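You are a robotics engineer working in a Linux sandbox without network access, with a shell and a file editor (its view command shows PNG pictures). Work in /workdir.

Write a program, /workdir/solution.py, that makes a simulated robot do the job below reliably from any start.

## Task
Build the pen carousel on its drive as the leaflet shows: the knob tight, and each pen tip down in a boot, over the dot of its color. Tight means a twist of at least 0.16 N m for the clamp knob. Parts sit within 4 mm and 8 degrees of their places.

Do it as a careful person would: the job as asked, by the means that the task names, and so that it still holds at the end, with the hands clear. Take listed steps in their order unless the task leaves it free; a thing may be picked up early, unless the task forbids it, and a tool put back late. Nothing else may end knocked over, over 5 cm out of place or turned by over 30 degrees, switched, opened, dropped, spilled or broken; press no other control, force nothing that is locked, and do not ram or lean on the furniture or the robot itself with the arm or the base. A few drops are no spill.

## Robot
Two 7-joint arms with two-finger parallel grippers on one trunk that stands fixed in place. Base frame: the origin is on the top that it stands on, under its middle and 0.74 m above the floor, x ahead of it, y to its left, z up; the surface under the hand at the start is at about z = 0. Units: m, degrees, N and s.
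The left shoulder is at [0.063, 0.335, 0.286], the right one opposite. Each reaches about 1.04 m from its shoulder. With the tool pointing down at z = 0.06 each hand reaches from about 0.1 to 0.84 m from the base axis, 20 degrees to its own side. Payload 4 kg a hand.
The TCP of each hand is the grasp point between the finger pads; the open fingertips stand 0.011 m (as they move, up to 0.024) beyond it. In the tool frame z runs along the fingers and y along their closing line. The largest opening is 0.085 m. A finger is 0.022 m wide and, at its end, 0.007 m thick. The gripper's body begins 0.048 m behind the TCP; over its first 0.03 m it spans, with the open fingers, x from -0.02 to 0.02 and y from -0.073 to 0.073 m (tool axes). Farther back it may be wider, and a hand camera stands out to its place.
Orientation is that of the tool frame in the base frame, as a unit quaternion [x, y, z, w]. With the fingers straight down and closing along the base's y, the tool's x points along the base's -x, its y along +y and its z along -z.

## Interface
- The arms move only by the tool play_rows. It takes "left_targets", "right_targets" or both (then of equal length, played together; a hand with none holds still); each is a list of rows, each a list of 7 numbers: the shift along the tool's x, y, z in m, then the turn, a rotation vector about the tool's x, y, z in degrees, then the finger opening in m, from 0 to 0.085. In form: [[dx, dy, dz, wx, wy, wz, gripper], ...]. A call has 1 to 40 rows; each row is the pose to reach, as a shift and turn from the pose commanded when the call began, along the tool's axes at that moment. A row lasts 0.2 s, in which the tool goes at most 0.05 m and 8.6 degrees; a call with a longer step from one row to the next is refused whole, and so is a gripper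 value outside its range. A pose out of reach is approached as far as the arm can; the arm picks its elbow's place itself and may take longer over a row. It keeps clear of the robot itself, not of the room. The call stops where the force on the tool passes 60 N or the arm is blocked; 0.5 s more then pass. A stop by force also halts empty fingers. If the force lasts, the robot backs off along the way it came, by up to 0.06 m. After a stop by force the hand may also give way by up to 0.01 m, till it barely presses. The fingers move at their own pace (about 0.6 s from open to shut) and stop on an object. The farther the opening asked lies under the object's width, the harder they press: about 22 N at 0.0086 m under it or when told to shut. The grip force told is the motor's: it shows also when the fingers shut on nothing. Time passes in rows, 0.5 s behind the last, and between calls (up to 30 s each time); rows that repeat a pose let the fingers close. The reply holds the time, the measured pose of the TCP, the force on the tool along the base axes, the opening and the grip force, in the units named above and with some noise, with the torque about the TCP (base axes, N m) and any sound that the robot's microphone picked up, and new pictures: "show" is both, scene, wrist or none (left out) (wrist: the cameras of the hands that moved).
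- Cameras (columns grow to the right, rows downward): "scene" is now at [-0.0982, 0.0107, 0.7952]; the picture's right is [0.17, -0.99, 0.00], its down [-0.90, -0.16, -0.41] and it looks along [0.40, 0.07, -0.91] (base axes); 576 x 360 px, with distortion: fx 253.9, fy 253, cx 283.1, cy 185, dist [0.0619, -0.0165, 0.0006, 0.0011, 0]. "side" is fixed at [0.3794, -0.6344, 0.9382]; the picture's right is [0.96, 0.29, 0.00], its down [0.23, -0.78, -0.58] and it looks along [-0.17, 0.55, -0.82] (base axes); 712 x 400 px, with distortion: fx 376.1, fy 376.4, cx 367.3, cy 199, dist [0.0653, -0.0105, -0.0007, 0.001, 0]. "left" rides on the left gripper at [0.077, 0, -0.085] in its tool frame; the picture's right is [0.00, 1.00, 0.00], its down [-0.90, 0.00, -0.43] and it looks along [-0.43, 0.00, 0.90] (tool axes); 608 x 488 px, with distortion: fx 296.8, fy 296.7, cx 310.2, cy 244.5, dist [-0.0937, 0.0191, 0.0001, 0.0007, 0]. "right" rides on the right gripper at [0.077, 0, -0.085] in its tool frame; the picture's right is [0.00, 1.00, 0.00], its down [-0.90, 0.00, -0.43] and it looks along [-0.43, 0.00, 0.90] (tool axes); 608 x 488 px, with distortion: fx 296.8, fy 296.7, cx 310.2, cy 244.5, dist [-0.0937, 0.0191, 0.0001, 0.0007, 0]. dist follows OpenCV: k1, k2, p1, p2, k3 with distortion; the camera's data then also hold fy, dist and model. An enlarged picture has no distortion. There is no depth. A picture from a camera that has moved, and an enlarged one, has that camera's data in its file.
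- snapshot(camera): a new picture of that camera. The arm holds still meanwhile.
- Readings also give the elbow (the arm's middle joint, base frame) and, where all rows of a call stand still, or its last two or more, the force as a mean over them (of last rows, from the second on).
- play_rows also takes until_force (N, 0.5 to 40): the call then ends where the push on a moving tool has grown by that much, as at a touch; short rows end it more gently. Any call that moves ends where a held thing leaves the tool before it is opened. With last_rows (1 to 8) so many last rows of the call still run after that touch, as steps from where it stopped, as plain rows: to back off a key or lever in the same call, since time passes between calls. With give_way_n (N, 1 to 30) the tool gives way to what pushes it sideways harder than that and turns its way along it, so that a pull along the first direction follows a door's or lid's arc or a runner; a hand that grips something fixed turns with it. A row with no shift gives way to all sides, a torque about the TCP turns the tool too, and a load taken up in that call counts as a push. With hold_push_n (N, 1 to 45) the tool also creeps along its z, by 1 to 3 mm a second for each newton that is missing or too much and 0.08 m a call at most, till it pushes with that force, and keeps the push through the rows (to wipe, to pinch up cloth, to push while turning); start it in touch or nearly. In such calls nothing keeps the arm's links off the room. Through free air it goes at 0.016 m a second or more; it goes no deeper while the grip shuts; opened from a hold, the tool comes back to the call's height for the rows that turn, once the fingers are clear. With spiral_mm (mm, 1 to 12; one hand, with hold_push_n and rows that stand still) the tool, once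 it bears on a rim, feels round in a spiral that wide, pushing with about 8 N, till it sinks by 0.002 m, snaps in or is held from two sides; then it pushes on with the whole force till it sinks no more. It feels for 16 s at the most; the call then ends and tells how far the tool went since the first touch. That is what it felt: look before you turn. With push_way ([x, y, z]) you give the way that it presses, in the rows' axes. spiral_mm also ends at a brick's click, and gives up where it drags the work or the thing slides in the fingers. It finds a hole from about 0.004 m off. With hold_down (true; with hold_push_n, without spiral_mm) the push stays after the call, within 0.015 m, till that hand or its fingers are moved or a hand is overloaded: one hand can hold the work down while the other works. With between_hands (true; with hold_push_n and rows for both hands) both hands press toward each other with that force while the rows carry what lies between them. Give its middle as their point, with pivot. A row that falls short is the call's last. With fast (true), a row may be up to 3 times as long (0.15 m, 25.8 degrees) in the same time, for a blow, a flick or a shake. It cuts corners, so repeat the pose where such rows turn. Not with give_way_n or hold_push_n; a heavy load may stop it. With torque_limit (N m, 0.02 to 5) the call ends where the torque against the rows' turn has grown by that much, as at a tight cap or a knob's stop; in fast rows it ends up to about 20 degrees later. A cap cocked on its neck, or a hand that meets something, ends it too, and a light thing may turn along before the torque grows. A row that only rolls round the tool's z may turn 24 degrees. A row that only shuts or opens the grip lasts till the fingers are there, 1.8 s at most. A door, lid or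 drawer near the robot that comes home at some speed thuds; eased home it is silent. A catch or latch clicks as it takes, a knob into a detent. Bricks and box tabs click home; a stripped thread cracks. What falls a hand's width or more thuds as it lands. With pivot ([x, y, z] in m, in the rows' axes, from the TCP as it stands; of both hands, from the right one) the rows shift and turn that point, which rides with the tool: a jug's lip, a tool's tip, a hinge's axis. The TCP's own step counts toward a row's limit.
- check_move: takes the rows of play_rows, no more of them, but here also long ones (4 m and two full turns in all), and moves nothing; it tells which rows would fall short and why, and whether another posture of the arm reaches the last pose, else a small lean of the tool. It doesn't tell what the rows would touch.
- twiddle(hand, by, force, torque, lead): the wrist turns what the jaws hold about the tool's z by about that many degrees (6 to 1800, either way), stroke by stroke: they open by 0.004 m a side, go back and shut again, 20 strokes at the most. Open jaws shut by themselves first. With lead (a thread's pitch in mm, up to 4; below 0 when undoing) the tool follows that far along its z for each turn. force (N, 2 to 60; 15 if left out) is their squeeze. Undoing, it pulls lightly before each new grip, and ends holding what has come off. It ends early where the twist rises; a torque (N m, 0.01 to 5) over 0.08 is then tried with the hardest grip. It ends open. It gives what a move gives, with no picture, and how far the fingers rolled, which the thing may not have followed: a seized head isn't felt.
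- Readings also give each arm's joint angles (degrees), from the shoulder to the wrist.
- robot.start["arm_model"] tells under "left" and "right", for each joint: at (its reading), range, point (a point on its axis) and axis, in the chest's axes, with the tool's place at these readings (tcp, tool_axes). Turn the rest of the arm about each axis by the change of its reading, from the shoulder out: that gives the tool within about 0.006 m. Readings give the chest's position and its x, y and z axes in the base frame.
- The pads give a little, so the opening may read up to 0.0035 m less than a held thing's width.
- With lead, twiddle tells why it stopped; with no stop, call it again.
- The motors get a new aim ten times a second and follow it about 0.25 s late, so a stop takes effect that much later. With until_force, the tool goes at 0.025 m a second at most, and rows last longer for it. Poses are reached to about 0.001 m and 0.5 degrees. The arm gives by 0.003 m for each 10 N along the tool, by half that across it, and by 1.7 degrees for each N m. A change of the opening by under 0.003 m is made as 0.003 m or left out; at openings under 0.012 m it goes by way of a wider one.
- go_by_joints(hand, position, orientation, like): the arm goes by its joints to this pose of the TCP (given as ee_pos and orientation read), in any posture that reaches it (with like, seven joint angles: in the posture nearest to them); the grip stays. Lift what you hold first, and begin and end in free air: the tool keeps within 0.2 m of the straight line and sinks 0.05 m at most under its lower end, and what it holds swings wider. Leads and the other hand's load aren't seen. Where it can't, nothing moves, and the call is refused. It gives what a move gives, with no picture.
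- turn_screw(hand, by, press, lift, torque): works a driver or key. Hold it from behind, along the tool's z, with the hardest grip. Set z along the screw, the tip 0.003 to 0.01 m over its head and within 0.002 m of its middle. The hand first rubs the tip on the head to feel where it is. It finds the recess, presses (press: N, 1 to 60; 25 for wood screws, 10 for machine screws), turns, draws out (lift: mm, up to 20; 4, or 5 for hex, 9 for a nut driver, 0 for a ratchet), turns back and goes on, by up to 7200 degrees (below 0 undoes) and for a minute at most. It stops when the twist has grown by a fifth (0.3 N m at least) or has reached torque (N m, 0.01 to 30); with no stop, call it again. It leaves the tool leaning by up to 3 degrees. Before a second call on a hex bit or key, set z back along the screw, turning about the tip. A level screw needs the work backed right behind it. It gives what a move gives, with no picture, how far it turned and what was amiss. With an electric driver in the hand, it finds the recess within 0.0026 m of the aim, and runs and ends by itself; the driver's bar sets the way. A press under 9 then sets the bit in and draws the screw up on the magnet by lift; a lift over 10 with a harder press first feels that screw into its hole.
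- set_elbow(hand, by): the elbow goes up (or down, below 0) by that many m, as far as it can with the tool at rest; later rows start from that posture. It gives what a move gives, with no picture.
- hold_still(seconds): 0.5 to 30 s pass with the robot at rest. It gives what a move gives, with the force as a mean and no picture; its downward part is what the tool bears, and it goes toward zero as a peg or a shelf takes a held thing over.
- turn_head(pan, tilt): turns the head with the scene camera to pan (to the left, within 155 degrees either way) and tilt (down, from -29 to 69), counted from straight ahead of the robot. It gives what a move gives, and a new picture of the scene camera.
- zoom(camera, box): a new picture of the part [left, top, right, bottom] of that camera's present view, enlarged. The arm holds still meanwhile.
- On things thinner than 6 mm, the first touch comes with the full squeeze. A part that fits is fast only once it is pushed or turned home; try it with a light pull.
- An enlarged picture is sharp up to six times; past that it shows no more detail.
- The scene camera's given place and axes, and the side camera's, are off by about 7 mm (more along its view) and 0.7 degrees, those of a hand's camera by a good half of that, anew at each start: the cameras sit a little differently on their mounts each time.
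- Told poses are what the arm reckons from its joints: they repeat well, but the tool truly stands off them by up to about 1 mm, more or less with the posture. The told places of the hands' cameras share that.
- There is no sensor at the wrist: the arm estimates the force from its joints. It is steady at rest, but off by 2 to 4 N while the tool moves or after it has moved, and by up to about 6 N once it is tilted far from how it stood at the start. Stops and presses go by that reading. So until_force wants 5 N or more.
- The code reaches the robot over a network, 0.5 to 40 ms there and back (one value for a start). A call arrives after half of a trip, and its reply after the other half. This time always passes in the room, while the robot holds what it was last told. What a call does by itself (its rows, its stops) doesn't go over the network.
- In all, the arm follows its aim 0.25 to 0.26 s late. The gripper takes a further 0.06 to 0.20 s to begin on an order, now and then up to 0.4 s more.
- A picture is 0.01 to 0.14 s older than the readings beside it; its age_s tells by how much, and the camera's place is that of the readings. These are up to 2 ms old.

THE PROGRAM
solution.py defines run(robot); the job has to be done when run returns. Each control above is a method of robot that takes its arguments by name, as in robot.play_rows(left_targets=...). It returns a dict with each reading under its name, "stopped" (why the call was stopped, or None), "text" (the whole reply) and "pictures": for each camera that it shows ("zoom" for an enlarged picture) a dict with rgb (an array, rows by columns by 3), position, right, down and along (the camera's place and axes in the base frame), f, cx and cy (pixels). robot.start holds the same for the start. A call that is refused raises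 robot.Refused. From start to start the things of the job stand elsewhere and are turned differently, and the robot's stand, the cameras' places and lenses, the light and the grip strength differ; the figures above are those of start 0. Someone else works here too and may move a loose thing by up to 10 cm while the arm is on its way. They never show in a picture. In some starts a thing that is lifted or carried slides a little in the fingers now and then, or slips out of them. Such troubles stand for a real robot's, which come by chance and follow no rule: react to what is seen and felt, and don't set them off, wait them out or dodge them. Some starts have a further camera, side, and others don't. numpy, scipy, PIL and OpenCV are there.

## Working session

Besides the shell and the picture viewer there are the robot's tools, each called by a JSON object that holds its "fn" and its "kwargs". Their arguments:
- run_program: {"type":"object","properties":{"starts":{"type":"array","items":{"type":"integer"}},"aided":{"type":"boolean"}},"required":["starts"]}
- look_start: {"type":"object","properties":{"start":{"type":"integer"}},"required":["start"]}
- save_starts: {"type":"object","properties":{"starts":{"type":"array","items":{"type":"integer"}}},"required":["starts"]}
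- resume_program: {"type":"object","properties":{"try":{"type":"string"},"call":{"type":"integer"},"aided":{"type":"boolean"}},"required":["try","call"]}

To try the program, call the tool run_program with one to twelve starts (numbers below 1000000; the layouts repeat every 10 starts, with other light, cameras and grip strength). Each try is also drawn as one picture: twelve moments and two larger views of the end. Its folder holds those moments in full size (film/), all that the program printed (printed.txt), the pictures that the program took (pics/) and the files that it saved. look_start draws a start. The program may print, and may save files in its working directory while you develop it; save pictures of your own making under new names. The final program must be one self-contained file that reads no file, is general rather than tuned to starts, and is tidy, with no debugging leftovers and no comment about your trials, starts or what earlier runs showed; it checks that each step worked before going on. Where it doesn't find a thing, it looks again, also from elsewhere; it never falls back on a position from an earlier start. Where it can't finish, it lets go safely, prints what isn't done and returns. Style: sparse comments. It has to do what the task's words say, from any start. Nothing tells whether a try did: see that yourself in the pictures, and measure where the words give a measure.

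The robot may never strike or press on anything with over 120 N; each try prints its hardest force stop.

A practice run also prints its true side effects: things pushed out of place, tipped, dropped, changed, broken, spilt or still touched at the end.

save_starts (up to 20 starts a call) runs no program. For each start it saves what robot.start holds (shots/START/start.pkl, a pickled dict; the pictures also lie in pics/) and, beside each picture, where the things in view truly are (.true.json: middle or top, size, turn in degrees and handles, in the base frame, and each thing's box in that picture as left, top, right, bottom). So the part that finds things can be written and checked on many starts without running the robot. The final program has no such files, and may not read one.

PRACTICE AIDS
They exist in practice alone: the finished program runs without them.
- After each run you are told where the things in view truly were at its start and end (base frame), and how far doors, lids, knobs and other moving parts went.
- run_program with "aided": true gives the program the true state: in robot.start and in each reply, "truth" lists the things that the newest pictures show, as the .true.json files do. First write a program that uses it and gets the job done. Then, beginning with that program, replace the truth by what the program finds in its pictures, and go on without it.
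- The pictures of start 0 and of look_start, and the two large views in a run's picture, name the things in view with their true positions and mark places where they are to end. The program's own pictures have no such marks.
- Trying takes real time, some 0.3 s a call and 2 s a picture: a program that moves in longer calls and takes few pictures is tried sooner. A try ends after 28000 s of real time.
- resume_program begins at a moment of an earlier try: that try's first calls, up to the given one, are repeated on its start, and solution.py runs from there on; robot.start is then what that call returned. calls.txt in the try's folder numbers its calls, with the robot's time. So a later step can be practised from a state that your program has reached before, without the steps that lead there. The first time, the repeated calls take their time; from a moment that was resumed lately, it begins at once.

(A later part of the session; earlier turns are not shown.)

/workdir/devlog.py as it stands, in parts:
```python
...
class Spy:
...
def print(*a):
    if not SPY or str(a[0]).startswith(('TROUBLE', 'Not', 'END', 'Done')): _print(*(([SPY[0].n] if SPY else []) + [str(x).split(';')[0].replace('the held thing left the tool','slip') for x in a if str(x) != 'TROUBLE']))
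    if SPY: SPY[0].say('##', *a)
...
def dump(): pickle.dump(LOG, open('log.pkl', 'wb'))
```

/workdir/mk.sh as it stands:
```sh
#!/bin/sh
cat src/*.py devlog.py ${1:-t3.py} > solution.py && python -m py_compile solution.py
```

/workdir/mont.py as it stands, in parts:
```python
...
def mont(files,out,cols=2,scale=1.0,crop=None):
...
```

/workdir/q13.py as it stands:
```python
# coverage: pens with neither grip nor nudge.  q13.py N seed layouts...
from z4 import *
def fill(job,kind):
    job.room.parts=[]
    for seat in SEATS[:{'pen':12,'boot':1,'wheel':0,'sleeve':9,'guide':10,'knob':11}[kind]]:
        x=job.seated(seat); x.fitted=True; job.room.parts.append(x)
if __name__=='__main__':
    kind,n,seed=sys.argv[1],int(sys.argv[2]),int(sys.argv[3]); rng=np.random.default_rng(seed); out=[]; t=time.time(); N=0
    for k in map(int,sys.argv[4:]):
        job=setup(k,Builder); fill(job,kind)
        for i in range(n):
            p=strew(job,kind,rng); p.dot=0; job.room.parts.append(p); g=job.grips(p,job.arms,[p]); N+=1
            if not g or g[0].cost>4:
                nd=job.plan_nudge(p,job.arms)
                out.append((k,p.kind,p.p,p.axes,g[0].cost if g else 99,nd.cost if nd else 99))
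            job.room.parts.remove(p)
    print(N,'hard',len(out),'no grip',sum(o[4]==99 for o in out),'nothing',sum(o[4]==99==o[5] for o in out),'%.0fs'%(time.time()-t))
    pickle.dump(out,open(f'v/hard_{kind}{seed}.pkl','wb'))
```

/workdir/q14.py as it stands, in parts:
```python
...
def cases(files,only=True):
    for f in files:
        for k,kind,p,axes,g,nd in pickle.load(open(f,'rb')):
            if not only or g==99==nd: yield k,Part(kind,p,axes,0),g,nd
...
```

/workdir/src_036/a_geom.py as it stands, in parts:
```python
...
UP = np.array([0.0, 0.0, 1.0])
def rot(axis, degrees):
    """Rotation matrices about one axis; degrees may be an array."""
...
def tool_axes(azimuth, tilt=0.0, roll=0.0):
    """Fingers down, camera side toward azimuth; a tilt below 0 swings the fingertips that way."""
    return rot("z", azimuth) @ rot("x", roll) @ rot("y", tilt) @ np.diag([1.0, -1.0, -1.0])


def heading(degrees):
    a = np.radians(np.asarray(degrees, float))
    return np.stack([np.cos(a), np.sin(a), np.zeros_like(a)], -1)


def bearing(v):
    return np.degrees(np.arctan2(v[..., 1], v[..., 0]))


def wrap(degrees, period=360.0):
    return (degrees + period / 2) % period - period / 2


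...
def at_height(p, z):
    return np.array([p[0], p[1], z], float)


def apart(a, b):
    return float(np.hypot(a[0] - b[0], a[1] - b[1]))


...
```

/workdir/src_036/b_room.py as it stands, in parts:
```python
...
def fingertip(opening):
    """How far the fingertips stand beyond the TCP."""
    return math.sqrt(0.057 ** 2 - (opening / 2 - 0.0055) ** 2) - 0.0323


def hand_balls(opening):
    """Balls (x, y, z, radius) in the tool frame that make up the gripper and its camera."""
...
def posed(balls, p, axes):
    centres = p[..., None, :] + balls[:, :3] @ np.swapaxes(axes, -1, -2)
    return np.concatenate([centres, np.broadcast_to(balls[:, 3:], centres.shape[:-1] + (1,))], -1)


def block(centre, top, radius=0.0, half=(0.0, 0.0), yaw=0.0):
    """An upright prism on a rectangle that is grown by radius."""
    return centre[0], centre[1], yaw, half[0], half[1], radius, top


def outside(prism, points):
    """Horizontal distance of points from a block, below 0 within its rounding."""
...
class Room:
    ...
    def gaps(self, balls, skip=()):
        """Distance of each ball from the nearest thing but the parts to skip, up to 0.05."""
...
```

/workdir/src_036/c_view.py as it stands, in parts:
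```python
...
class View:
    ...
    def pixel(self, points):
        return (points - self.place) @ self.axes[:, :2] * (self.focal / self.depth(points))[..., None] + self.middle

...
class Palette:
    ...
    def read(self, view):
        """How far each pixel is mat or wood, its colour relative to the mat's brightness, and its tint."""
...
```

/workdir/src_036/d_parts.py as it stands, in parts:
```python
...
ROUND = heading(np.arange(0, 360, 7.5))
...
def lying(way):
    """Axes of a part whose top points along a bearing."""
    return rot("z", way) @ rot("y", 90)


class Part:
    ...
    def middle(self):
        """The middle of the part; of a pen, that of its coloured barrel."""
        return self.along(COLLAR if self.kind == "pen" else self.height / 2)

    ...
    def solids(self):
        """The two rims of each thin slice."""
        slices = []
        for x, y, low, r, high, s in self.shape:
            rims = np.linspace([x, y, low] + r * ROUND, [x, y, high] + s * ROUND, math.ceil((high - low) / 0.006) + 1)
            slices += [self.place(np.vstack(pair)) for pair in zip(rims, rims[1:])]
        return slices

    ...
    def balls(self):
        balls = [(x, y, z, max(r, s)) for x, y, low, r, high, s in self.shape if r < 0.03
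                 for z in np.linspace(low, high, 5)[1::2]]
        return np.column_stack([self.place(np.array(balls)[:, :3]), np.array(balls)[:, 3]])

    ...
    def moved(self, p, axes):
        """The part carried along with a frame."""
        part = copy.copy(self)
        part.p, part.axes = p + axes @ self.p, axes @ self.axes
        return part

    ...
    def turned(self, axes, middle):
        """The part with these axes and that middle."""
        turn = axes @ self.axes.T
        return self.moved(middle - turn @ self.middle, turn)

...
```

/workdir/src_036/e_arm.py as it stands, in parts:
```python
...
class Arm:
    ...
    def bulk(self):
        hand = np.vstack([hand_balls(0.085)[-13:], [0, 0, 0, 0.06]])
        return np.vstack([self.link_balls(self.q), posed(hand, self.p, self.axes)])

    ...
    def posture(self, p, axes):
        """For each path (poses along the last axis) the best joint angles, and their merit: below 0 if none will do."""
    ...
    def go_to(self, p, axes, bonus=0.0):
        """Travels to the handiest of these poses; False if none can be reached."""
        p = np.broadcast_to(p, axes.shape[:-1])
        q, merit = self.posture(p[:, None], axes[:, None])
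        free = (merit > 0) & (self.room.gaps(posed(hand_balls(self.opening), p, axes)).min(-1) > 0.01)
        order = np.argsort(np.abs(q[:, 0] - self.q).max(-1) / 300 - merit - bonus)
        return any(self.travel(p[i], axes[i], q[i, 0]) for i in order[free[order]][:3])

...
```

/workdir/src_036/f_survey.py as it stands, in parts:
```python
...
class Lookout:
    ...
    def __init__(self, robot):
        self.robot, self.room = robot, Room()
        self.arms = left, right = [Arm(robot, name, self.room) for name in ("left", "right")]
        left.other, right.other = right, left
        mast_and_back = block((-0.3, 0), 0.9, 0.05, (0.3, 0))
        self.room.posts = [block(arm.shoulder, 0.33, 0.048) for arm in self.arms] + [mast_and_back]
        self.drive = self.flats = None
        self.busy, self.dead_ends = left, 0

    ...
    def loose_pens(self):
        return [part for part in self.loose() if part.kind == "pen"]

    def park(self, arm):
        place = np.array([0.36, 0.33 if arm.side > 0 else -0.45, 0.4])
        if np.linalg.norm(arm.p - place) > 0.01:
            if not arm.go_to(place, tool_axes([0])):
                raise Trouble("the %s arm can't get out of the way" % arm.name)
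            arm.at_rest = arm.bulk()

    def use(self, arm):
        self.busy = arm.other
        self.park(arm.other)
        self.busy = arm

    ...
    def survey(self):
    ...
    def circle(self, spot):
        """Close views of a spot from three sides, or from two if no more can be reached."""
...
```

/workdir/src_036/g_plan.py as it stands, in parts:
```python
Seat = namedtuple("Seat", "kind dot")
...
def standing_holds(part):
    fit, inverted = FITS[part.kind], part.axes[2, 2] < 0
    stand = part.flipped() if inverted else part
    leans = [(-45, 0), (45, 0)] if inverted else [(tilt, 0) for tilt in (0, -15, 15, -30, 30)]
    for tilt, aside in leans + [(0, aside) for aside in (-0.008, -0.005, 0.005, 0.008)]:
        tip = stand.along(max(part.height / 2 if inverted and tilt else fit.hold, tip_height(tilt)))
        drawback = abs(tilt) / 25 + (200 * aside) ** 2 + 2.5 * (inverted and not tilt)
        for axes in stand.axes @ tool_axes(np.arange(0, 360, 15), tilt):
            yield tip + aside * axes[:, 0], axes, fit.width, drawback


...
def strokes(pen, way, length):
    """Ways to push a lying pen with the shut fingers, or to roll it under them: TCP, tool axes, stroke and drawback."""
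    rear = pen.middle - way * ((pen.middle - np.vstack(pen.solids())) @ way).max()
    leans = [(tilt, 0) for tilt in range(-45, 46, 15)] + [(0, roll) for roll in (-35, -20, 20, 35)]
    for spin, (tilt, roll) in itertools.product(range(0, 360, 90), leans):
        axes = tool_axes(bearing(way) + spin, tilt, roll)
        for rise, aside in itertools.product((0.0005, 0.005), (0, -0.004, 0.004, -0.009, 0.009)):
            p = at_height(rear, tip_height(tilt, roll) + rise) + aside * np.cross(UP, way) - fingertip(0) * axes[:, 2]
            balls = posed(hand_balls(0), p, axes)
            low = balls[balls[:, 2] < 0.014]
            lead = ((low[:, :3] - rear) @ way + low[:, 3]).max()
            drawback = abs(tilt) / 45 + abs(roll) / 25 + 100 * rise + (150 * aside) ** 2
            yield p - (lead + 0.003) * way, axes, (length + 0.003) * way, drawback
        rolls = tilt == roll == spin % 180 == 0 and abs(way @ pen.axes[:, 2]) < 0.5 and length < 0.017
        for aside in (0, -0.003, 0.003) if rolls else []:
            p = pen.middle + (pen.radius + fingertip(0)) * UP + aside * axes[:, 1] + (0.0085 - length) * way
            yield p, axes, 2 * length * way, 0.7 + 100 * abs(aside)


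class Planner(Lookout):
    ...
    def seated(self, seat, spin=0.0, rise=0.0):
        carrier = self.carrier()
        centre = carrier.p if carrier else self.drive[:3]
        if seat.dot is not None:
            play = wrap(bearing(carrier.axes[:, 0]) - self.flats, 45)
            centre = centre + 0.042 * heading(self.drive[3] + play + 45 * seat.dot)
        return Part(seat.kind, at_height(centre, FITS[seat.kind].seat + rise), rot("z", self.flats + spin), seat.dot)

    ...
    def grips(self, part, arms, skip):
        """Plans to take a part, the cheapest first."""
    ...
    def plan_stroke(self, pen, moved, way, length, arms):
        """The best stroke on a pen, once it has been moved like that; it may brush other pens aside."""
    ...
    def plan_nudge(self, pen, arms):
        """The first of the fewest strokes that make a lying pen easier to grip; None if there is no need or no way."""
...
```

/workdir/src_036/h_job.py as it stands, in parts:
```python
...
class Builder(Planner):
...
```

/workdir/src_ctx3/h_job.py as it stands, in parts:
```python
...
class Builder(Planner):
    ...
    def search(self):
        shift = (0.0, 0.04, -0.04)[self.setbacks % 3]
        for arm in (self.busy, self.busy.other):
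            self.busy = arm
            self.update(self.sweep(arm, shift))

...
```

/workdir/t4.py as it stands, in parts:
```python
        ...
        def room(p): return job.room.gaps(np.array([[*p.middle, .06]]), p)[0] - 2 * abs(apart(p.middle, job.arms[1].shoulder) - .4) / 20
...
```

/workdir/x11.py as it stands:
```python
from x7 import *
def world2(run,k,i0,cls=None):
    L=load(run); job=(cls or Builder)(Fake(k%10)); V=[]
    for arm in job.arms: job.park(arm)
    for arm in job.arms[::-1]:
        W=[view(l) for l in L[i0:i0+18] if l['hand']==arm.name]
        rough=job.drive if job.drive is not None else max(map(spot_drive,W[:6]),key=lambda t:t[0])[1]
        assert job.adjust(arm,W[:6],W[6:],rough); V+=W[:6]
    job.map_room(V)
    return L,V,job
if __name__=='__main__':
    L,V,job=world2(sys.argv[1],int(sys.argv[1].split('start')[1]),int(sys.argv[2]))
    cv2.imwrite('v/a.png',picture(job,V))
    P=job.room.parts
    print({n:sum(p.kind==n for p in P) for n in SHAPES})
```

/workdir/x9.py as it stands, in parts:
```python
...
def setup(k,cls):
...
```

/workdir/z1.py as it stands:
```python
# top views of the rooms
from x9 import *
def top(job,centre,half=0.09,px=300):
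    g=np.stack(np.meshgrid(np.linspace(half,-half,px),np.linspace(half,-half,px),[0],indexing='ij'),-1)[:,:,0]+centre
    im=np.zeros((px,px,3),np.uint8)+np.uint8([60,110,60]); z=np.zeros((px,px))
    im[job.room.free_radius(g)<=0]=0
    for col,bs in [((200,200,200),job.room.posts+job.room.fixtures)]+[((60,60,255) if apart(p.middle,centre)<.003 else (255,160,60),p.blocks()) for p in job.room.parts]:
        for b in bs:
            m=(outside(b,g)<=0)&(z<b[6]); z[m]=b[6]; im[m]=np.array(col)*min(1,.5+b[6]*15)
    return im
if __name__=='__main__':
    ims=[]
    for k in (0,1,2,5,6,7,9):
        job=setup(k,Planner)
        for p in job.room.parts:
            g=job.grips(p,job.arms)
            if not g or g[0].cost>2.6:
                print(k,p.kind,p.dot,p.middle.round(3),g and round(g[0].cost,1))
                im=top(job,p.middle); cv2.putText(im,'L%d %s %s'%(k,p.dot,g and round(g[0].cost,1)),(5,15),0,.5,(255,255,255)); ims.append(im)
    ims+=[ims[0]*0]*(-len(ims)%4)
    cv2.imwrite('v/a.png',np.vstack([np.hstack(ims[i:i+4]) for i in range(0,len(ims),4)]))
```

View /workdir/v/a.png

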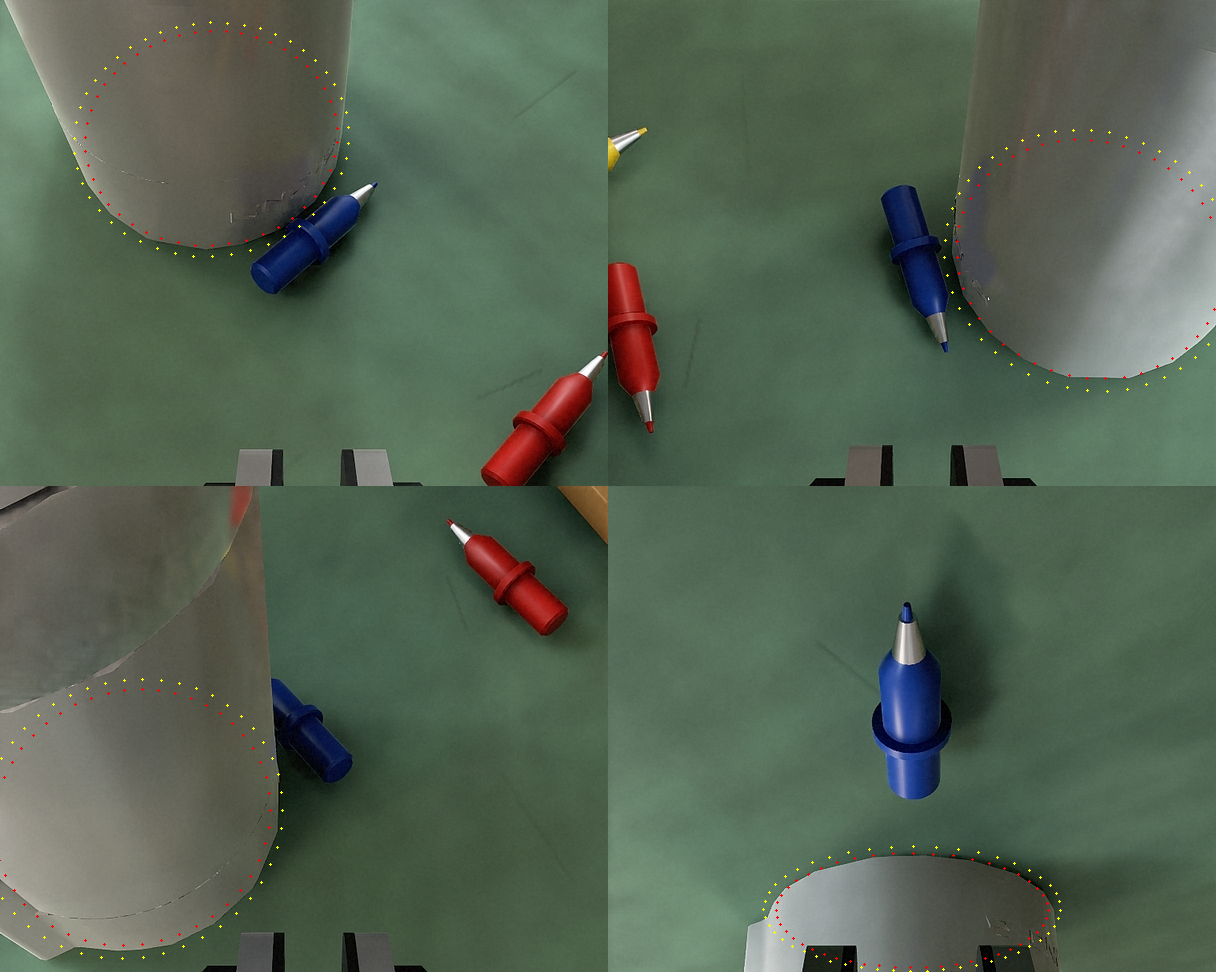

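```bash
cd /workdir && cat z4.py q14.py; cat > r2.py <<'E'
from x11 import *
import io,contextlib
run='036_start135'
with contextlib.redirect_stdout(io.StringIO()): L,V,job=world2(run,135,0)
keep=[p for p in job.room.parts if p.kind=='pen' and p.dot in (2,3,4,5)]
job.room.parts=[]
for seat in [Seat('wheel',None)]+[Seat('boot',d) for d in range(8)]+[Seat(k,None) for k in ('sleeve','guide','knob')]:
    x=job.seated(seat); x.fitted=True; job.room.parts.append(x)
pen=Part('pen',[0,0,0],np.eye(3),7).turned(rot('z',bearing(np.array([.12,-.98])))@rot('y',81),np.array([.118,-.3356,.0095]))
job.room.parts+=keep+[pen]
pickle.dump((job.room.fixtures,job.room.rack,job.room.wall,job.room.to_unknown,job.room.lean,job.drive,job.flats,[(p.kind,p.p,p.axes,p.dot,p.fitted) for p in job.room.parts]),open('v/case135.pkl','wb'))
for arm in job.arms: arm.at_rest=arm.bulk()
t=time.time()
print(len(job.grips(pen,job.arms,[pen])),job.plan_nudge(pen,job.arms),time.time()-t)
pens=job.loose_pens(); least=np.minimum(job.room.gaps(pen.balls(),pens),.002)-.001; print(least)
for w in (90,-90,180,0):
  way=heading(bearing(pen.axes[:,2])+w)
  for l in (.004,.009,.015,.03):
    m=pen.moved(l*way,np.eye(3)); b=m.balls()
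    pl=job.plan_stroke(pen,pen,way,l,job.arms)
    print(w,l,(job.room.gaps(b,pens)<least).any(),pl and (round(pl.cost,1),pl.arm.name,pl.axes[:,2].round(2)), min([p.cost for p in job.grips(m,job.arms,[pen])]+[20]))
E
python3 r2.py
```

```text
# planner coverage on strewn parts
from z1 import *
def strew(job,kind,rng):
    rack=job.room.fixtures[7]
    while True:
        c=np.array([rack[0]+.04,rack[1]+.09,0]) if kind in('pen','knob','sleeve','guide') else at_height(job.drive,0)+[0,.1,0]
        c=c+.29*np.sqrt(rng.uniform())*heading(rng.uniform(0,360)); way=rng.uniform(0,360)
        mk=lambda c:Part('pen',c+.0082*UP-.0275*heading(way),lying(way)) if kind=='pen' else Part(kind,c,rot('z',way))
        def clear(c,m,under=0):
            pts=np.vstack(mk(c).solids()); bl=job.room.posts+job.room.fixtures
            if under:
                bl=[b for b in bl if b is not rack]+[block(np.array(rack[:2])+[0,s*.085],.03,0,(.005,.042),90) for s in(-1,1)]+[block(rack,.03,0,(.09,.042-under),90)]
            return min(outside(b,pts).min() for b in bl)>m and job.room.free_radius(pts).min()>.02 and c[0]>0
        if not clear(c,.015): continue
        if kind=='pen':
            d=heading(way+90)*rng.choice([-1,1])
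            for _ in range(int(rng.uniform(0,45))):
                if not clear(c+.001*d,0.0003,.025): break
                c=c+.001*d
        return mk(c)
if __name__=='__main__':
    kind,n=sys.argv[1],int(sys.argv[2]); rng=np.random.default_rng(1); ims=[]; costs=[]; t=time.time()
    for k in map(int,sys.argv[3:]):
        job=setup(k,Planner); job.room.parts=[]
        for seat in SEATS[:12]*(kind=='pen'):
            x=job.seated(seat); x.fitted=True; job.room.parts.append(x)
        for i in range(n):
            p=strew(job,kind,rng); job.room.parts.append(p); g=job.grips(p,job.arms); costs.append((g[0].cost,g[0].width) if g else (99,0))
            if not g:
                im=top(job,p.middle,.12,240); cv2.putText(im,'L%d %s'%(k,p.middle[:2].round(2)),(5,15),0,.5,(255,255,255)); ims.append(im)
            job.room.parts.remove(p)
    c=np.array(costs); print(len(c),'none',(c[:,0]==99).sum(),'>3',(c[:,0]>3).sum(),'collar',(c[:,1]==.003).sum(),'nib',(c[:,1]==.006).sum(),'%.2fs each'%((time.time()-t)/len(c)))
    if ims:
        ims=ims[:20]; ims+=[ims[0]*0]*(-len(ims)%5)
        cv2.imwrite('v/a.png',np.vstack([np.hstack(ims[i:i+5]) for i in range(0,len(ims),5)]))
from q13 import *
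def cases(files,only=True):
    for f in files:
        for k,kind,p,axes,g,nd in pickle.load(open(f,'rb')):
            if not only or g==99==nd: yield k,Part(kind,p,axes,0),g,nd
def sheet(ims,n=6):
    ims+=[ims[0]*0]*(-len(ims)%n); cv2.imwrite('v/a.png',np.vstack([np.hstack(ims[i:i+n]) for i in range(0,len(ims),n)]))
if __name__=='__main__':
    ims=[]; jobs={}
    for i,(k,p,g,nd) in enumerate(cases(sys.argv[1:])):
        job=jobs.setdefault(k,None) or setup(k,Builder); jobs[k]=job; fill(job,p.kind); job.room.parts.append(p)
        im=top(job,p.middle,.12,240); cv2.putText(im,'%d L%d %s'%(i,k,p.middle[:2].round(2)),(5,15),0,.5,(255,255,255)); ims.append(im)
    sheet(ims,5)
0 None 17.388152599334717
[0.001 0.001 0.001 0.001 0.001 0.001 0.001 0.001 0.001 0.001]
90 0.004 False None 6.670121207356503
90 0.009 False None 5.092092330713692
90 0.015 False None 4.446107221928842
90 0.03 False None 3.9666262461842727
-90 0.004 True (np.float64(2.1), 'right', array([-0.7 , -0.09, -0.71])) 20
-90 0.009 True (np.float64(2.6), 'right', array([-0.7 , -0.09, -0.71])) 20
-90 0.015 True None 20
-90 0.03 True None 20
180 0.004 False (np.float64(2.0), 'right', array([-0.7 , -0.09, -0.71])) 20
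180 0.009 True (np.float64(2.1), 'right', array([-0.7 , -0.09, -0.71])) 20
180 0.015 True (np.float64(2.1), 'right', array([-0.7 , -0.09, -0.71])) 20
180 0.03 False (np.float64(2.5), 'right', array([-0.7 , -0.09, -0.71])) 7.288873030557583
0 0.004 False (np.float64(1.9), 'right', array([-0.7 , -0.09, -0.71])) 7.251538123190484
0 0.009 False (np.float64(2.0), 'right', array([-0.7 , -0.09, -0.71])) 5.704829403759552
0 0.015 False (np.float64(2.2), 'right', array([-0.7 , -0.09, -0.71])) 4.543879300852383
0 0.03 False (np.float64(2.3), 'right', array([-0.7 , -0.09, -0.71])) 2.371065126337496
```

```bash
cd /workdir && cat z1.py; cat > r3.py <<'E'
# coverage near the robot's posts: r3.py kind n seed
from q13 import *
import multiprocessing as mp
def near_post(job,kind,rng):
    while True:
        c0=[job.arms[0].shoulder,job.arms[1].shoulder,np.zeros(3)][rng.integers(3)]; b=rng.uniform(-110,110); way=rng.uniform(0,360); gap=rng.uniform(.001,.02)
        mk=lambda c:Part('pen',c+.0082*UP-.0275*heading(way),lying(way),0) if kind=='pen' else Part(kind,c,rot('z',way))
        r=.045
        while np.linalg.norm(np.vstack(mk(at_height(c0,0)+r*heading(b)).solids())[:,:2]-c0[:2],axis=1).min()<.0445+gap: r+=.001
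        p=mk(at_height(c0,0)+r*heading(b)); pts=np.vstack(p.solids())
        if min(outside(x,pts).min() for x in job.room.fixtures)>.003 and pts[:,0].min()>-.01 and -.47<p.middle[1]<.41: return p,gap
def one(a):
    kind,n,seed,k=a; rng=np.random.default_rng(seed*100+k); job=setup(k,Builder); fill(job,kind); out=[]
    for i in range(n):
        p,gap=near_post(job,kind,rng); job.room.parts.append(p); g=job.grips(p,job.arms,[p]); nd=None
        if not g: nd=job.plan_nudge(p,job.arms)
        out.append((k,p.kind,p.p,p.axes,g[0].cost if g else 99,nd.cost if nd else 99)); job.room.parts.remove(p)
    return out
if __name__=='__main__':
  for kind in sys.argv[1].split(','):
    n,seed=int(sys.argv[2]),int(sys.argv[3]); t=time.time()
    with mp.Pool(2) as P: out=sum(P.map(one,[(kind,n,seed,k) for k in (0,3,5,8)]),[])
    print(kind,len(out),'no grip',sum(o[4]==99 for o in out),'nothing',sum(o[4]==99==o[5] for o in out),'%.0fs'%(time.time()-t))
    pickle.dump(out,open(f'v/post_{kind}.pkl','wb'))
E
python3 r3.py boot,sleeve,knob,guide,wheel,pen 15 1
```

```text
# top views of the rooms
from x9 import *
def top(job,centre,half=0.09,px=300):
    g=np.stack(np.meshgrid(np.linspace(half,-half,px),np.linspace(half,-half,px),[0],indexing='ij'),-1)[:,:,0]+centre
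    im=np.zeros((px,px,3),np.uint8)+np.uint8([60,110,60]); z=np.zeros((px,px))
    im[job.room.free_radius(g)<=0]=0
    for col,bs in [((200,200,200),job.room.posts+job.room.fixtures)]+[((60,60,255) if apart(p.middle,centre)<.003 else (255,160,60),p.blocks()) for p in job.room.parts]:
        for b in bs:
            m=(outside(b,g)<=0)&(z<b[6]); z[m]=b[6]; im[m]=np.array(col)*min(1,.5+b[6]*15)
    return im
if __name__=='__main__':
    ims=[]
    for k in (0,1,2,5,6,7,9):
        job=setup(k,Planner)
        for p in job.room.parts:
            g=job.grips(p,job.arms)
            if not g or g[0].cost>2.6:
                print(k,p.kind,p.dot,p.middle.round(3),g and round(g[0].cost,1))
                im=top(job,p.middle); cv2.putText(im,'L%d %s %s'%(k,p.dot,g and round(g[0].cost,1)),(5,15),0,.5,(255,255,255)); ims.append(im)
    ims+=[ims[0]*0]*(-len(ims)%4)
    cv2.imwrite('v/a.png',np.vstack([np.hstack(ims[i:i+4]) for i in range(0,len(ims),4)]))
boot 60 no grip 33 nothing 33 6s
sleeve 60 no grip 27 nothing 27 8s
knob 60 no grip 27 nothing 27 10s
guide 60 no grip 0 nothing 0 10s
wheel 60 no grip 0 nothing 0 7s
pen 60 no grip 15 nothing 10 184s
```

```bash
cd /workdir && cat devlog.py | head -70; cat t9.py
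```

```text
# ---- development only
import pickle, time as _time
np.set_printoptions(precision=4, suppress=True, linewidth=200)
LOG = []
class Spy:
    def __init__(s, robot):
        s.r = robot; s.Refused = robot.Refused; s.start = dict(robot.start); s.n = 0; s.t = s.start.get('clock', 0); s.last = s.start
        if 'arm_model' not in s.start or 'left' not in s.start.get('pictures', {}) or 'right' not in s.start.get('pictures', {}):
            z = pickle.load(open('/workdir/shots/0/start.pkl', 'rb'))
            s.start['arm_model'] = z['arm_model']; s.start['pictures'] = z['pictures']
        SPY.append(s); s.f = open('trace.txt', 'w'); s.truth = s.start.get('truth')
    def say(s, *a):
        _print(*a, file=s.f); s.f.flush()
    def __getattr__(s, name):
        def call(**kw):
            try: o = getattr(s.r, name)(**kw)
            except s.Refused as e:
                s.say('   REFUSED', name, {k: np.round(v, 3) for k, v in kw.items() if k in ('position', 'like')}, e); raise
            s.n += 1
            h = kw.get('hand') or kw.get('camera') or ('left' if 'left_targets' in kw else 'right')
            if o.get('truth'): s.truth = o['truth']
            if name in ('zoom', 'snapshot'):
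                pic = dict(o['pictures'].get('zoom') or o['pictures'][h])
                pic['rgb'] = cv2.imencode('.png', pic['rgb'])[1]
                LOG.append(dict(n=s.n, hand=h, pic=pic, truth=o.get('truth'), read={k[len(h) + 1:]: v for k, v in s.last.items() if k.startswith(h)}))
                s.say(s.n, name, h[0], kw.get('box'), '#', len(LOG) - 1)
            else:
                s.last = o; dt = o['clock'] - s.t; s.t = o['clock']
                opt = {k: v for k, v in kw.items() if k not in ('hand', 'left_targets', 'right_targets', 'position', 'orientation', 'like')}
                rows = kw.get(h + '_targets')
                s.say(s.n, name[:4], h[0], '%.0f+%.1f' % (s.t, dt), np.array(o[h + '_ee_pos']), 'q', np.round(o[h + '_joint angles']).astype(int), 'F', o[h + '_ft_force'], 'w', o[h + '_width'], o[h + '_finger_force'],
                      (len(rows), np.round(np.array(rows[-1])[[0, 1, 2, 6]] * 1000, 1).tolist()) if rows else '', opt or '', o['stopped'] or '',
                      *[l for l in o['text'].split('\n') if l and not l.startswith(('clock', 'left_', 'right_', 'chest', 'head', 'stopped')) and 'joints allow' not in l])
            return o
        return call
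_print = print
def print(*a):
    if not SPY or str(a[0]).startswith(('TROUBLE', 'Not', 'END', 'Done')): _print(*(([SPY[0].n] if SPY else []) + [str(x).split(';')[0].replace('the held thing left the tool','slip') for x in a if str(x) != 'TROUBLE']))
    if SPY: SPY[0].say('##', *a)
SPY = []
def dump(): pickle.dump(LOG, open('log.pkl', 'wb'))
def rack_spot(job,arm,rng,goal):
    r=job.room; load=arm.load; tilts=np.arange(-60,61); rise=(tool_axes(0,tilts)@load.axes[:,2])[:,2]
    tilt=tilts[(np.abs(rise)+np.abs(tilts)/300).argmin()]; hand=hand_balls(arm.width+.004); f0=tool_axes(0,tilt); own=bearing(f0@load.axes[:,2])
    height=max(0.0007-(np.vstack(load.solids())@f0[2]).min(),(1.25*hand[:,3]-hand[:,:3]@f0[2]).max())
    for _ in range(300):
        k=rng.choice(FREE); side=r.rack[2]+(90,-90)[k%2]; out=side+rng.uniform(-35,35); nib=rng.uniform()<.6
        mouth=at_height(r.rack,0)+RACK_HALF[1]*heading(side)+(-1,1)[k//2]*rng.uniform(.035,.05)*heading(r.rack[2]); gap=rng.uniform(.008,.03)
        f=tool_axes([out+180*nib-own],tilt); c=mouth+(gap+(.0205 if nib else .0345))*heading(out)
        p=(c-f@load.middle)*[1,1,0]+height*UP; laid=load.moved(p[0],f[0])
        if r.gaps(laid.balls()).min()<.001: continue
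        cost,q=job.rate(arm,p,f,arm.width+.006,CARRY); left=rng.uniform(.008,.024)
        if cost[0]<3.5 and job.plan_stroke(laid,laid,-heading(out),gap+.055-left,job.arms):
            goal[:]=nib,side,left; FREE.remove(k); return Plan(cost[0],arm,laid,p[0],f[0],q[0],arm.width,arm.width+.006)
def run(robot):
    robot = Spy(robot); job=Builder(robot); rng=np.random.default_rng(int(robot.start['pictures']['scene']['rgb'].sum()))
    try:
        for arm in job.arms: job.park(arm)
        job.survey(); job.add_pen_steps(); r=job.room; n=0
        for pen in job.loose_pens():
            goal=[]
            try:
                job.free_hand(); job.lost.clear(); plan=job.plan_for(pen,None,job.arms)
                if not plan or plan.cost>3 or pen not in r.parts or not FREE: continue
                job.laying=lambda arm,*a:rack_spot(job,arm,rng,goal) or Builder.laying(job,arm,*a)
                plan=job.approach(plan,None); job.take(plan); job.set_down(plan.arm,None); pen=r.parts[-1]; del job.laying
                if not goal: continue
                nib,side,left=goal
                def push(pen,arms):
                    way=unit(pen.axes[:,2]*[1,1,0])*(1 if nib else -1); end=pen.along(0 if nib else .055)
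                    return job.plan_stroke(pen,pen,way,((end-at_height(r.rack,0))@heading(side)-RACK_HALF[1]-left)/abs(way@heading(side)),arms)
                job.plan_nudge=push; plan=job.approach(push(pen,job.arms),None); del job.plan_nudge
                if plan.stroke is None: continue
                job.nudge(plan); n+=1
            except Exception as e:
                print('scramble',e); job.__dict__.pop('laying',0); job.__dict__.pop('plan_nudge',0); continue
            if pen in r.parts: r.parts.remove(pen)
            job.lost.clear(); print('TRIAL',pen.dot,'nib' if nib else 'cap','%.0f'%(left*1000),pen.middle,round(bearing(pen.axes[:,2]))); res='fail'
            job.lost.append(('pen',pen.dot,pen.middle)); job.dead_ends=0
            for k in range(5):
                try:
                    job.free_hand()
                    while job.lost: job.find(*job.lost[0]); del job.lost[0]
                    q=job.matching(Seat('pen',pen.dot))
                    if not q: res='unseen'; break
                    if not job.way_out(q[0]).any() and job.track(job.circle(q[0].middle),q[0]) and not job.way_out(q[0]).any(): res='ok %d'%k; break
                    plan=job.plan_for(q[0],None,job.arms)
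                    if not plan: res='noplan'; break
                    plan=job.approach(plan,None)
                    if plan.stroke is not None: job.nudge(plan)
                    else: job.take(plan); job.set_down(plan.arm,None)
                except Exception as e: print('trouble',e if isinstance(e,Trouble) else __import__("traceback").format_exc()[-600:])
            if not job.matching(Seat('pen',pen.dot)): r.parts.append(pen)
            print('END',pen.dot,'nib' if nib else 'cap','%.0f'%(left*1000),res)
        job.withdraw()
    finally: dump()
FREE=[0,1,2,3]
```

```bash
cd /workdir && cat > t11.py <<'E'
def run(robot):
    raw=robot; robot = Spy(robot); job=Builder(robot)
    try:
        for arm in job.arms: job.park(arm)
        job.survey(); first=True
        for arm in job.arms[::-1]:
            job.use(arm)
            for name,c in (('own',arm.shoulder),('other',arm.other.shoulder),('mast',np.zeros(3))):
              for b in (0,60*arm.side*(1 if name!='own' else -1)):
                for tilt,roll in ((0,0),(-30,0),(30,0),(-45,0),(45,0),(-57,0),(0,35)):
                    ax=tool_axes(b+(180 if tilt<0 else 0)+(90 if roll else 0),tilt,roll)
                    if roll and ax[:,2]@heading(b)>0: ax=tool_axes(b+90,0,-roll)
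                    tip=at_height(c,.012)+.14*heading(b); p=tip-fingertip(.024)*ax[:,2]
                    if not arm.go_to(p+.1*UP,ax[None]): print('P',arm.name[0],name,b,tilt,roll,'no'); continue
                    rs=np.arange(.14,.04,-.004)
                    rows=[[*(ax.T@((r-.14)*heading(b)-.1*UP)).tolist(),0,0,0,.024] for r in rs]
                    t=raw.check_move(**{arm.name+'_targets':rows})['text']
                    gaps=job.room.posts; balls=posed(hand_balls(.024),p+(rs[:,None]-.14)*heading(b),ax[None])
                    g=np.min([outside(x,balls)-balls[...,3] for x in gaps],0).min(1); q,m=arm.posture((p+(rs[:,None]-.14)*heading(b))[:,None],np.broadcast_to(ax,(len(rs),1,3,3)))
                    print('P',arm.name[0],name,b,tilt,roll,'model %.0f'%(1000*rs[g>.001].min(initial=1)),'arm %.0f'%(1000*rs[m>0].min(initial=1)),t.replace('\n',' | '))
    finally: dump()
E
./mk.sh t11.py
```

```text
(no output)
```

{"fn": "run_program", "kwargs": {"starts": [20], "aided": true}}

```text
start 20: the program ran to its end; ended at 595 s after 163 calls; force stops 0; side effects: none; picture: runs/037_start20/film.png
truly, at the start (base frame, m): carousel wheel middle [0.402, 0.28, 0.012], turned -96.0 degrees; rubber boot middle [0.392, -0.106, 0.01], turned -179.0 degrees; rubber boot middle [0.278, 0.223, 0.01], turned 129.0 degrees; rubber boot middle [0.204, 0.172, 0.01], turned 59.0 degrees; rubber boot middle [0.088, 0.145, 0.01], turned 167.0 degrees; rubber boot middle [0.504, -0.044, 0.01], turned -12.0 degrees; rubber boot middle [0.363, 0.143, 0.01], turned -75.0 degrees; rubber boot middle [0.26, 0.283, 0.01], turned -19.0 degrees; rubber boot middle [0.205, 0.334, 0.01], turned 7.0 degrees; spacer sleeve middle [0.408, -0.165, 0.009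], turned -179.0 degrees; pen guide middle [0.502, -0.292, 0.01], turned 74.0 degrees; black plotter pen middle [0.303, -0.112, 0.007], turned -82.0 degrees; red plotter pen middle [0.095, -0.148, 0.008], turned 164.0 degrees; green plotter pen middle [0.293, -0.089, 0.007], turned -123.0 degrees; blue plotter pen middle [0.215, 0.068, 0.008], turned 151.0 degrees; purple plotter pen middle [0.141, 0.033, 0.008], turned 95.0 degrees
truly, at the end (base frame, m): carousel wheel middle [0.402, 0.28, 0.012], turned -96.0 degrees; rubber boot middle [0.392, -0.106, 0.01], turned -179.0 degrees; rubber boot middle [0.278, 0.223, 0.01], turned 129.0 degrees; rubber boot middle [0.204, 0.172, 0.01], turned 59.0 degrees; rubber boot middle [0.088, 0.145, 0.01], turned 167.0 degrees; rubber boot middle [0.504, -0.044, 0.01], turned -12.0 degrees; rubber boot middle [0.363, 0.143, 0.01], turned -75.0 degrees; rubber boot middle [0.26, 0.283, 0.01], turned -19.0 degrees; rubber boot middle [0.205, 0.334, 0.01], turned 7.0 degrees; spacer sleeve middle [0.408, -0.165, 0.009], turned -179.0 degrees; pen guide middle [0.502, -0.292, 0.01], turned 74.0 degrees; black plotter pen middle [0.303, -0.112, 0.007], turned -82.0 degrees; red plotter pen middle [0.095, -0.148, 0.008], turned 164.0 degrees; green plotter pen middle [0.293, -0.089, 0.007], turned -123.0 degrees; blue plotter pen middle [0.215, 0.068, 0.008], turned 151.0 degrees; purple plotter pen middle [0.141, 0.033, 0.008], turned 95.0 degrees
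```

```bash
cd /workdir && grep '^## P' runs/037_start20/trace.txt | cut -c6-330 | head -12
```

```text
r own 0 0 0 no
r own 0 -30 0 model 88 arm 84 right hand would fall short: row 17, 18, 19, 20, 21, 22, 23, 24, 25 (row 17: the arm would meet the robot's body; short by 0.004 m and 0.0 degrees; no clear posture reaches the last pose from here; it does with the tool turned by [-18.0, 21.0, 11.0] degrees about the base axes)
r own 0 30 0 model 56 arm 84 right hand would fall short: row 21, 22, 23, 24, 25 (row 21: joint 4 at its end (1 is at the shoulder); short by 0.006 m and 0.0 degrees; no clear posture reaches the last pose from here; it does with the tool turned by [-9.0, 11.0, 5.0] degrees about the base axes)
r own 0 -45 0 model 56 arm 44 every row is in reach
r own 0 45 0 model 56 arm 44 every row is in reach
r own 0 -57 0 model 56 arm 44 every row is in reach
r own 0 0 35 model 68 arm 60 right hand would fall short: row 14, 15, 16, 17, 18, 19, 20, 21, 22, 23, 24, 25 (row 14: the arm would meet the robot's body; short by 0.004 m and 0.0 degrees; no clear posture reaches the last pose from here)
r own 60.0 0 0 no
r own 60.0 -30 0 model 88 arm 84 right hand would fall short: row 18, 19, 20, 21, 22, 23, 24, 25 (row 18: the arm would meet the robot's body; short by 0.004 m and 0.0 degrees; no clear posture reaches the last pose from here; it does with the tool turned by [-28.0, -5.0, 11.0] degrees about the base axes)
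r own 60.0 30 0 model 56 arm 84 right hand would fall short: row 21, 22, 23, 24, 25 (row 21: joint 4 at its end (1 is at the shoulder); short by 0.006 m and 0.0 degrees; no clear posture reaches the last pose from here; it does with the tool turned by [-14.0, -3.0, 5.0] degrees about the base axes)
r own 60.0 -45 0 model 56 arm 44 every row is in reach
r own 60.0 45 0 model 56 arm 44 every row is in reach
```

```bash
cd /workdir && grep '^## P' runs/037_start20/trace.txt | python3 -c "
import sys,re
for l in sys.stdin:
    w=l.split()
    if w[-1]=='no': continue
    m=re.search(r'\(row (\d+): ([^;]*)',l)
    print(' '.join(w[2:11]).replace('model','m').replace('arm','a'), '| ok to %d %s'%(140-4*(int(m[1])-2),m[2][:7]) if m else '| all',end=' || ')
"
```

```text
r own 0 -30 0 m 88 a 84 | ok to 80 the arm || r own 0 30 0 m 56 a 84 | ok to 64 joint 4 || r own 0 -45 0 m 56 a 44 | all || r own 0 45 0 m 56 a 44 | all || r own 0 -57 0 m 56 a 44 | all || r own 0 0 35 m 68 a 60 | ok to 92 the arm || r own 60.0 -30 0 m 88 a 84 | ok to 76 the arm || r own 60.0 30 0 m 56 a 84 | ok to 64 joint 4 || r own 60.0 -45 0 m 56 a 44 | all || r own 60.0 45 0 m 56 a 44 | all || r own 60.0 -57 0 m 56 a 44 | all || r own 60.0 0 35 m 68 a 60 | ok to 88 the arm || r other 0 0 0 m 112 a 124 | ok to 112 the arm || r other -60.0 0 0 m 112 a 128 | ok to 108 the arm || r other -60.0 -30 0 m 88 a 44 | ok to 76 the arm || r other -60.0 30 0 m 56 a 44 | all || r other -60.0 -45 0 m 56 a 44 | all || r other -60.0 45 0 m 56 a 44 | all || r other -60.0 -57 0 m 56 a 44 | all || r other -60.0 0 35 m 68 a 44 | ok to 88 the arm || r mast 0 0 0 m 116 a 116 | ok to 68 the arm || r mast 0 -30 0 m 92 a 44 | all || r mast 0 30 0 m 60 a 44 | all || r mast 0 -45 0 m 56 a 44 | all || r mast 0 45 0 m 56 a 44 | all ||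 r mast 0 -57 0 m 56 a 44 | all || r mast 0 0 35 m 68 a 44 | ok to 80 the arm || r mast -60.0 0 0 m 116 a 1000 | ok to 144 joint 4 || l own 0 -30 0 m 88 a 84 | ok to 80 joint 4 || l own 0 30 0 m 56 a 84 | ok to 68 joint 4 || l own 0 -45 0 m 56 a 44 | all || l own 0 45 0 m 56 a 44 | all || l own 0 -57 0 m 56 a 44 | all || l own 0 0 35 m 68 a 60 | ok to 92 the arm || l own -60.0 -30 0 m 88 a 84 | ok to 76 the arm || l own -60.0 30 0 m 56 a 84 | ok to 68 joint 4 || l own -60.0 -45 0 m 56 a 44 | all || l own -60.0 45 0 m 56 a 44 | all || l own -60.0 -57 0 m 56 a 44 | all || l own -60.0 0 35 m 68 a 60 | ok to 88 the arm || l other 0 0 0 m 112 a 128 | ok to 112 the arm || l other 60.0 0 0 m 112 a 128 | ok to 108 the arm || l other 60.0 -30 0 m 88 a 44 | ok to 76 the arm || l other 60.0 30 0 m 56 a 44 | all || l other 60.0 -45 0 m 56 a 44 | all || l other 60.0 45 0 m 56 a 44 | all || l other 60.0 -57 0 m 56 a 44 | all || l other 60.0 0 35 m 68 a 44 | ok to 88 the arm || l mast 0 0 0 m 116 a 116 | ok to 68 the arm || l mast 0 -30 0 m 92 a 44 | all || l mast 0 30 0 m 60 a 44 | all || l mast 0 -45 0 m 56 a 44 | all || l mast 0 45 0 m 56 a 44 | all || l mast 0 -57 0 m 56 a 44 | all || l mast 0 0 35 m 68 a 44 | ok to 84 the arm || l mast 60.0 0 0 m 116 a 1000 | ok to 144 joint 4 || 
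```

```bash
cd /workdir && cat > r1.py <<'E'
from x11 import *
import io,contextlib
run='036_start135'
with contextlib.redirect_stdout(io.StringIO()): L,V,job=world2(run,135,0)
ims=[]
for v in sorted(V,key=lambda v:apart(v.place,[0,0]))[:2]:
    im=bgr(v,.8)
    for r,c in ((.05,(0,255,255)),(.045,(0,0,255))):
        for u in v.pixel(r*ROUND): cv2.circle(im,tuple(np.round(u).astype(int).tolist()),1,c,-1)
    ims.append(im)
ims.append(cv2.resize(cv2.imread('start0/pics/000_side.png')[:,:498],(608,488)))
mont(ims,'v/a.png',3)
E
python3 r1.py
```

```text
(no output)
```

View /workdir/v/a.png

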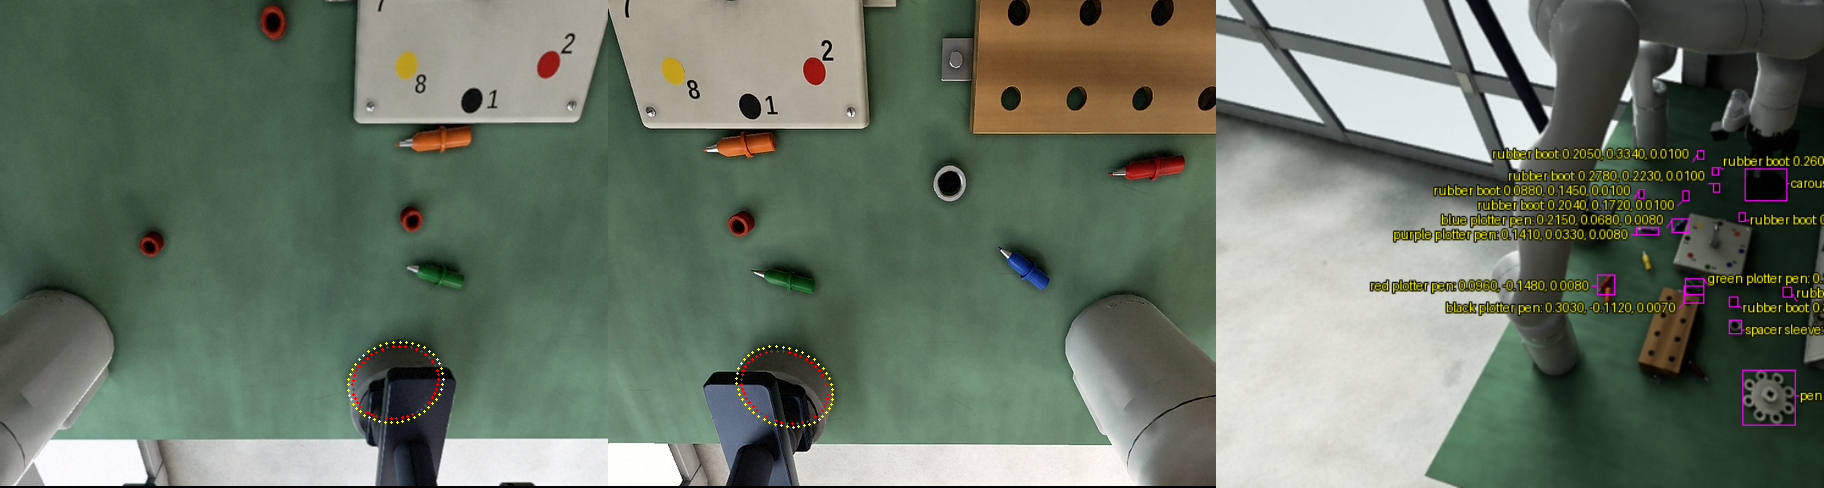

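```bash
cd /workdir && cat x9.py | head -30; python3 - <<'E'
import re
def sub(f,a,b):
    s=open(f).read(); assert s.count(a)==1,(f,a,s.count(a)); open(f,'w').write(s.replace(a,b))
sub('src/f_survey.py','block(arm.shoulder, 0.33, 0.048)','block(arm.shoulder, 0.33, 0.046)')
sub('src/g_plan.py','for tilt in (0, -15, 15, -30, 30)]','for tilt in range(-45, 46, 15)]')
E
python3 r3.py boot,sleeve,knob 15 1
```

```text
# offline planner check over saved rooms
from lg import *
from sim import Fake
def setup(k,cls):
    job=cls(Fake(k)); 
    for arm in job.arms: job.park(arm)
    d=pickle.load(open(f'v/room{k}.pkl','rb')); r=job.room
    r.fixtures,r.wall,r.to_unknown,r.unknown_top=d['fixtures'],d['wall'],d['to_unknown'],.3; job.drive,job.flats=d['drive'],d['flats']; r.enter_ground(r.to_unknown>0,job.drive)
    r.parts=[]; r.rack=next(b for b in r.fixtures if b[6]==RACK_TOP)
    if r.fixtures[1][6]>.1: r.fixtures[1:2]=[block(job.drive, 0.09, 0, (0.006, 0.006), job.flats), block(job.drive, 0.102, 0.003)]
    for kind,p,axes,dot in d['parts']:
        x=Part(kind,p,axes); x.dot=dot; r.parts.append(x)
    return job
def tilt(a): return np.degrees(np.arctan2(a[2,0],-a[2,2]))
SEATS=[Seat('wheel',None)]+[Seat('boot',k) for k in range(8)]+[Seat(n,None) for n in('sleeve','guide','knob')]+[Seat('pen',k) for k in(1,0,7,6,3,2,5,4)]
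if __name__=='__main__':
  for k in map(int,sys.argv[1:]):
    job=setup(k,Planner); print('layout',k)
    for seat in SEATS:
        t=time.time()
        part=next(p for p in job.room.parts if p.kind==seat.kind and not p.fitted and (p.kind!='pen' or p.dot==seat.dot))
        plan=job.plan_grip(part,seat,job.arms); s='NONE'
        if plan:
            load=part.moved(-plan.axes.T@plan.p,plan.axes.T); on=job.placing(plan.arm,load,seat,plan.width,plan.q[2],part)
            s='%s c%.1f t%.0f w%.0f o%.0f'%(plan.arm.name[0],plan.cost,tilt(plan.axes),plan.width*1e3,plan.opening*1e3)
            if on: s+=' -> c%.1f az%.0f t%.0f'%(on.cost,wrap(bearing(on.axes[:,0])-45*(seat.dot or 0)),tilt(on.axes))
            else:
                job.room.parts.remove(part); plan.arm.p,plan.arm.q,keep=plan.p+CARRY*UP,plan.q[2],(plan.arm.p,plan.arm.q)
                lay=job.laying(plan.arm,load,seat,plan.width); plan.arm.p,plan.arm.q=keep; job.room.parts.append(part)
                s+=' RELAY '+('c%.1f %s'%(lay.cost,lay.part.middle.round(2)) if lay else 'NONE')
boot 60 no grip 14 nothing 14 8s
sleeve 60 no grip 9 nothing 9 9s
knob 60 no grip 9 nothing 9 12s
```

```bash
cd /workdir && cat > r4.py <<'E'
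from q14 import *
for kind in sys.argv[1].split(','):
  for k,p,g,nd in cases([f'v/post_{kind}.pkl']):
    job=setup(k,Builder); cs=[job.arms[0].shoulder,job.arms[1].shoulder,np.zeros(3)]; i=np.argmin([apart(c,p.middle) for c in cs])
    print(kind,k,'LRM'[i],'r %.0f b %.0f'%(1000*apart(cs[i],p.middle),bearing(p.middle-cs[i])), 'dir %.0f'%wrap(bearing(p.axes[:,2])-bearing(p.middle-cs[i])) if kind=='pen' else '',end=' | ')
  print()
E
python3 r4.py boot,sleeve,knob,pen
```

```text
boot 0 M r 55 b 21  | boot 0 M r 55 b -81  | boot 0 R r 54 b -50  | boot 0 M r 61 b 81  | boot 3 L r 59 b 79  | boot 3 M r 55 b -85  | boot 3 L r 58 b 93  | boot 3 M r 58 b 76  | boot 3 L r 60 b -108  | boot 3 L r 70 b 108  | boot 5 L r 64 b 108  | boot 5 M r 55 b 10  | boot 8 M r 55 b 46  | boot 8 L r 59 b 71  | 
sleeve 0 M r 60 b -81  | sleeve 0 M r 66 b 81  | sleeve 3 L r 64 b 79  | sleeve 3 M r 60 b -85  | sleeve 3 L r 62 b 93  | sleeve 3 M r 62 b 76  | sleeve 3 L r 75 b 108  | sleeve 5 L r 68 b 108  | sleeve 8 L r 64 b 71  | 
knob 0 M r 62 b -81  | knob 0 M r 68 b 81  | knob 3 L r 66 b 79  | knob 3 M r 62 b -85  | knob 3 L r 64 b 93  | knob 3 M r 65 b 76  | knob 3 L r 77 b 108  | knob 5 L r 70 b 108  | knob 8 L r 66 b 71  | 
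pen 0 M r 55 b 28 dir 76 | pen 0 R r 56 b -56 dir -67 | pen 0 L r 66 b -100 dir -71 | pen 3 L r 68 b 97 dir 137 | pen 3 L r 56 b -13 dir 72 | pen 5 R r 57 b -59 dir -100 | pen 5 M r 54 b 3 dir -74 | pen 8 M r 55 b 39 dir -93 | pen 8 R r 58 b -23 dir 75 | pen 8 L r 73 b 72 dir 169 | 
```

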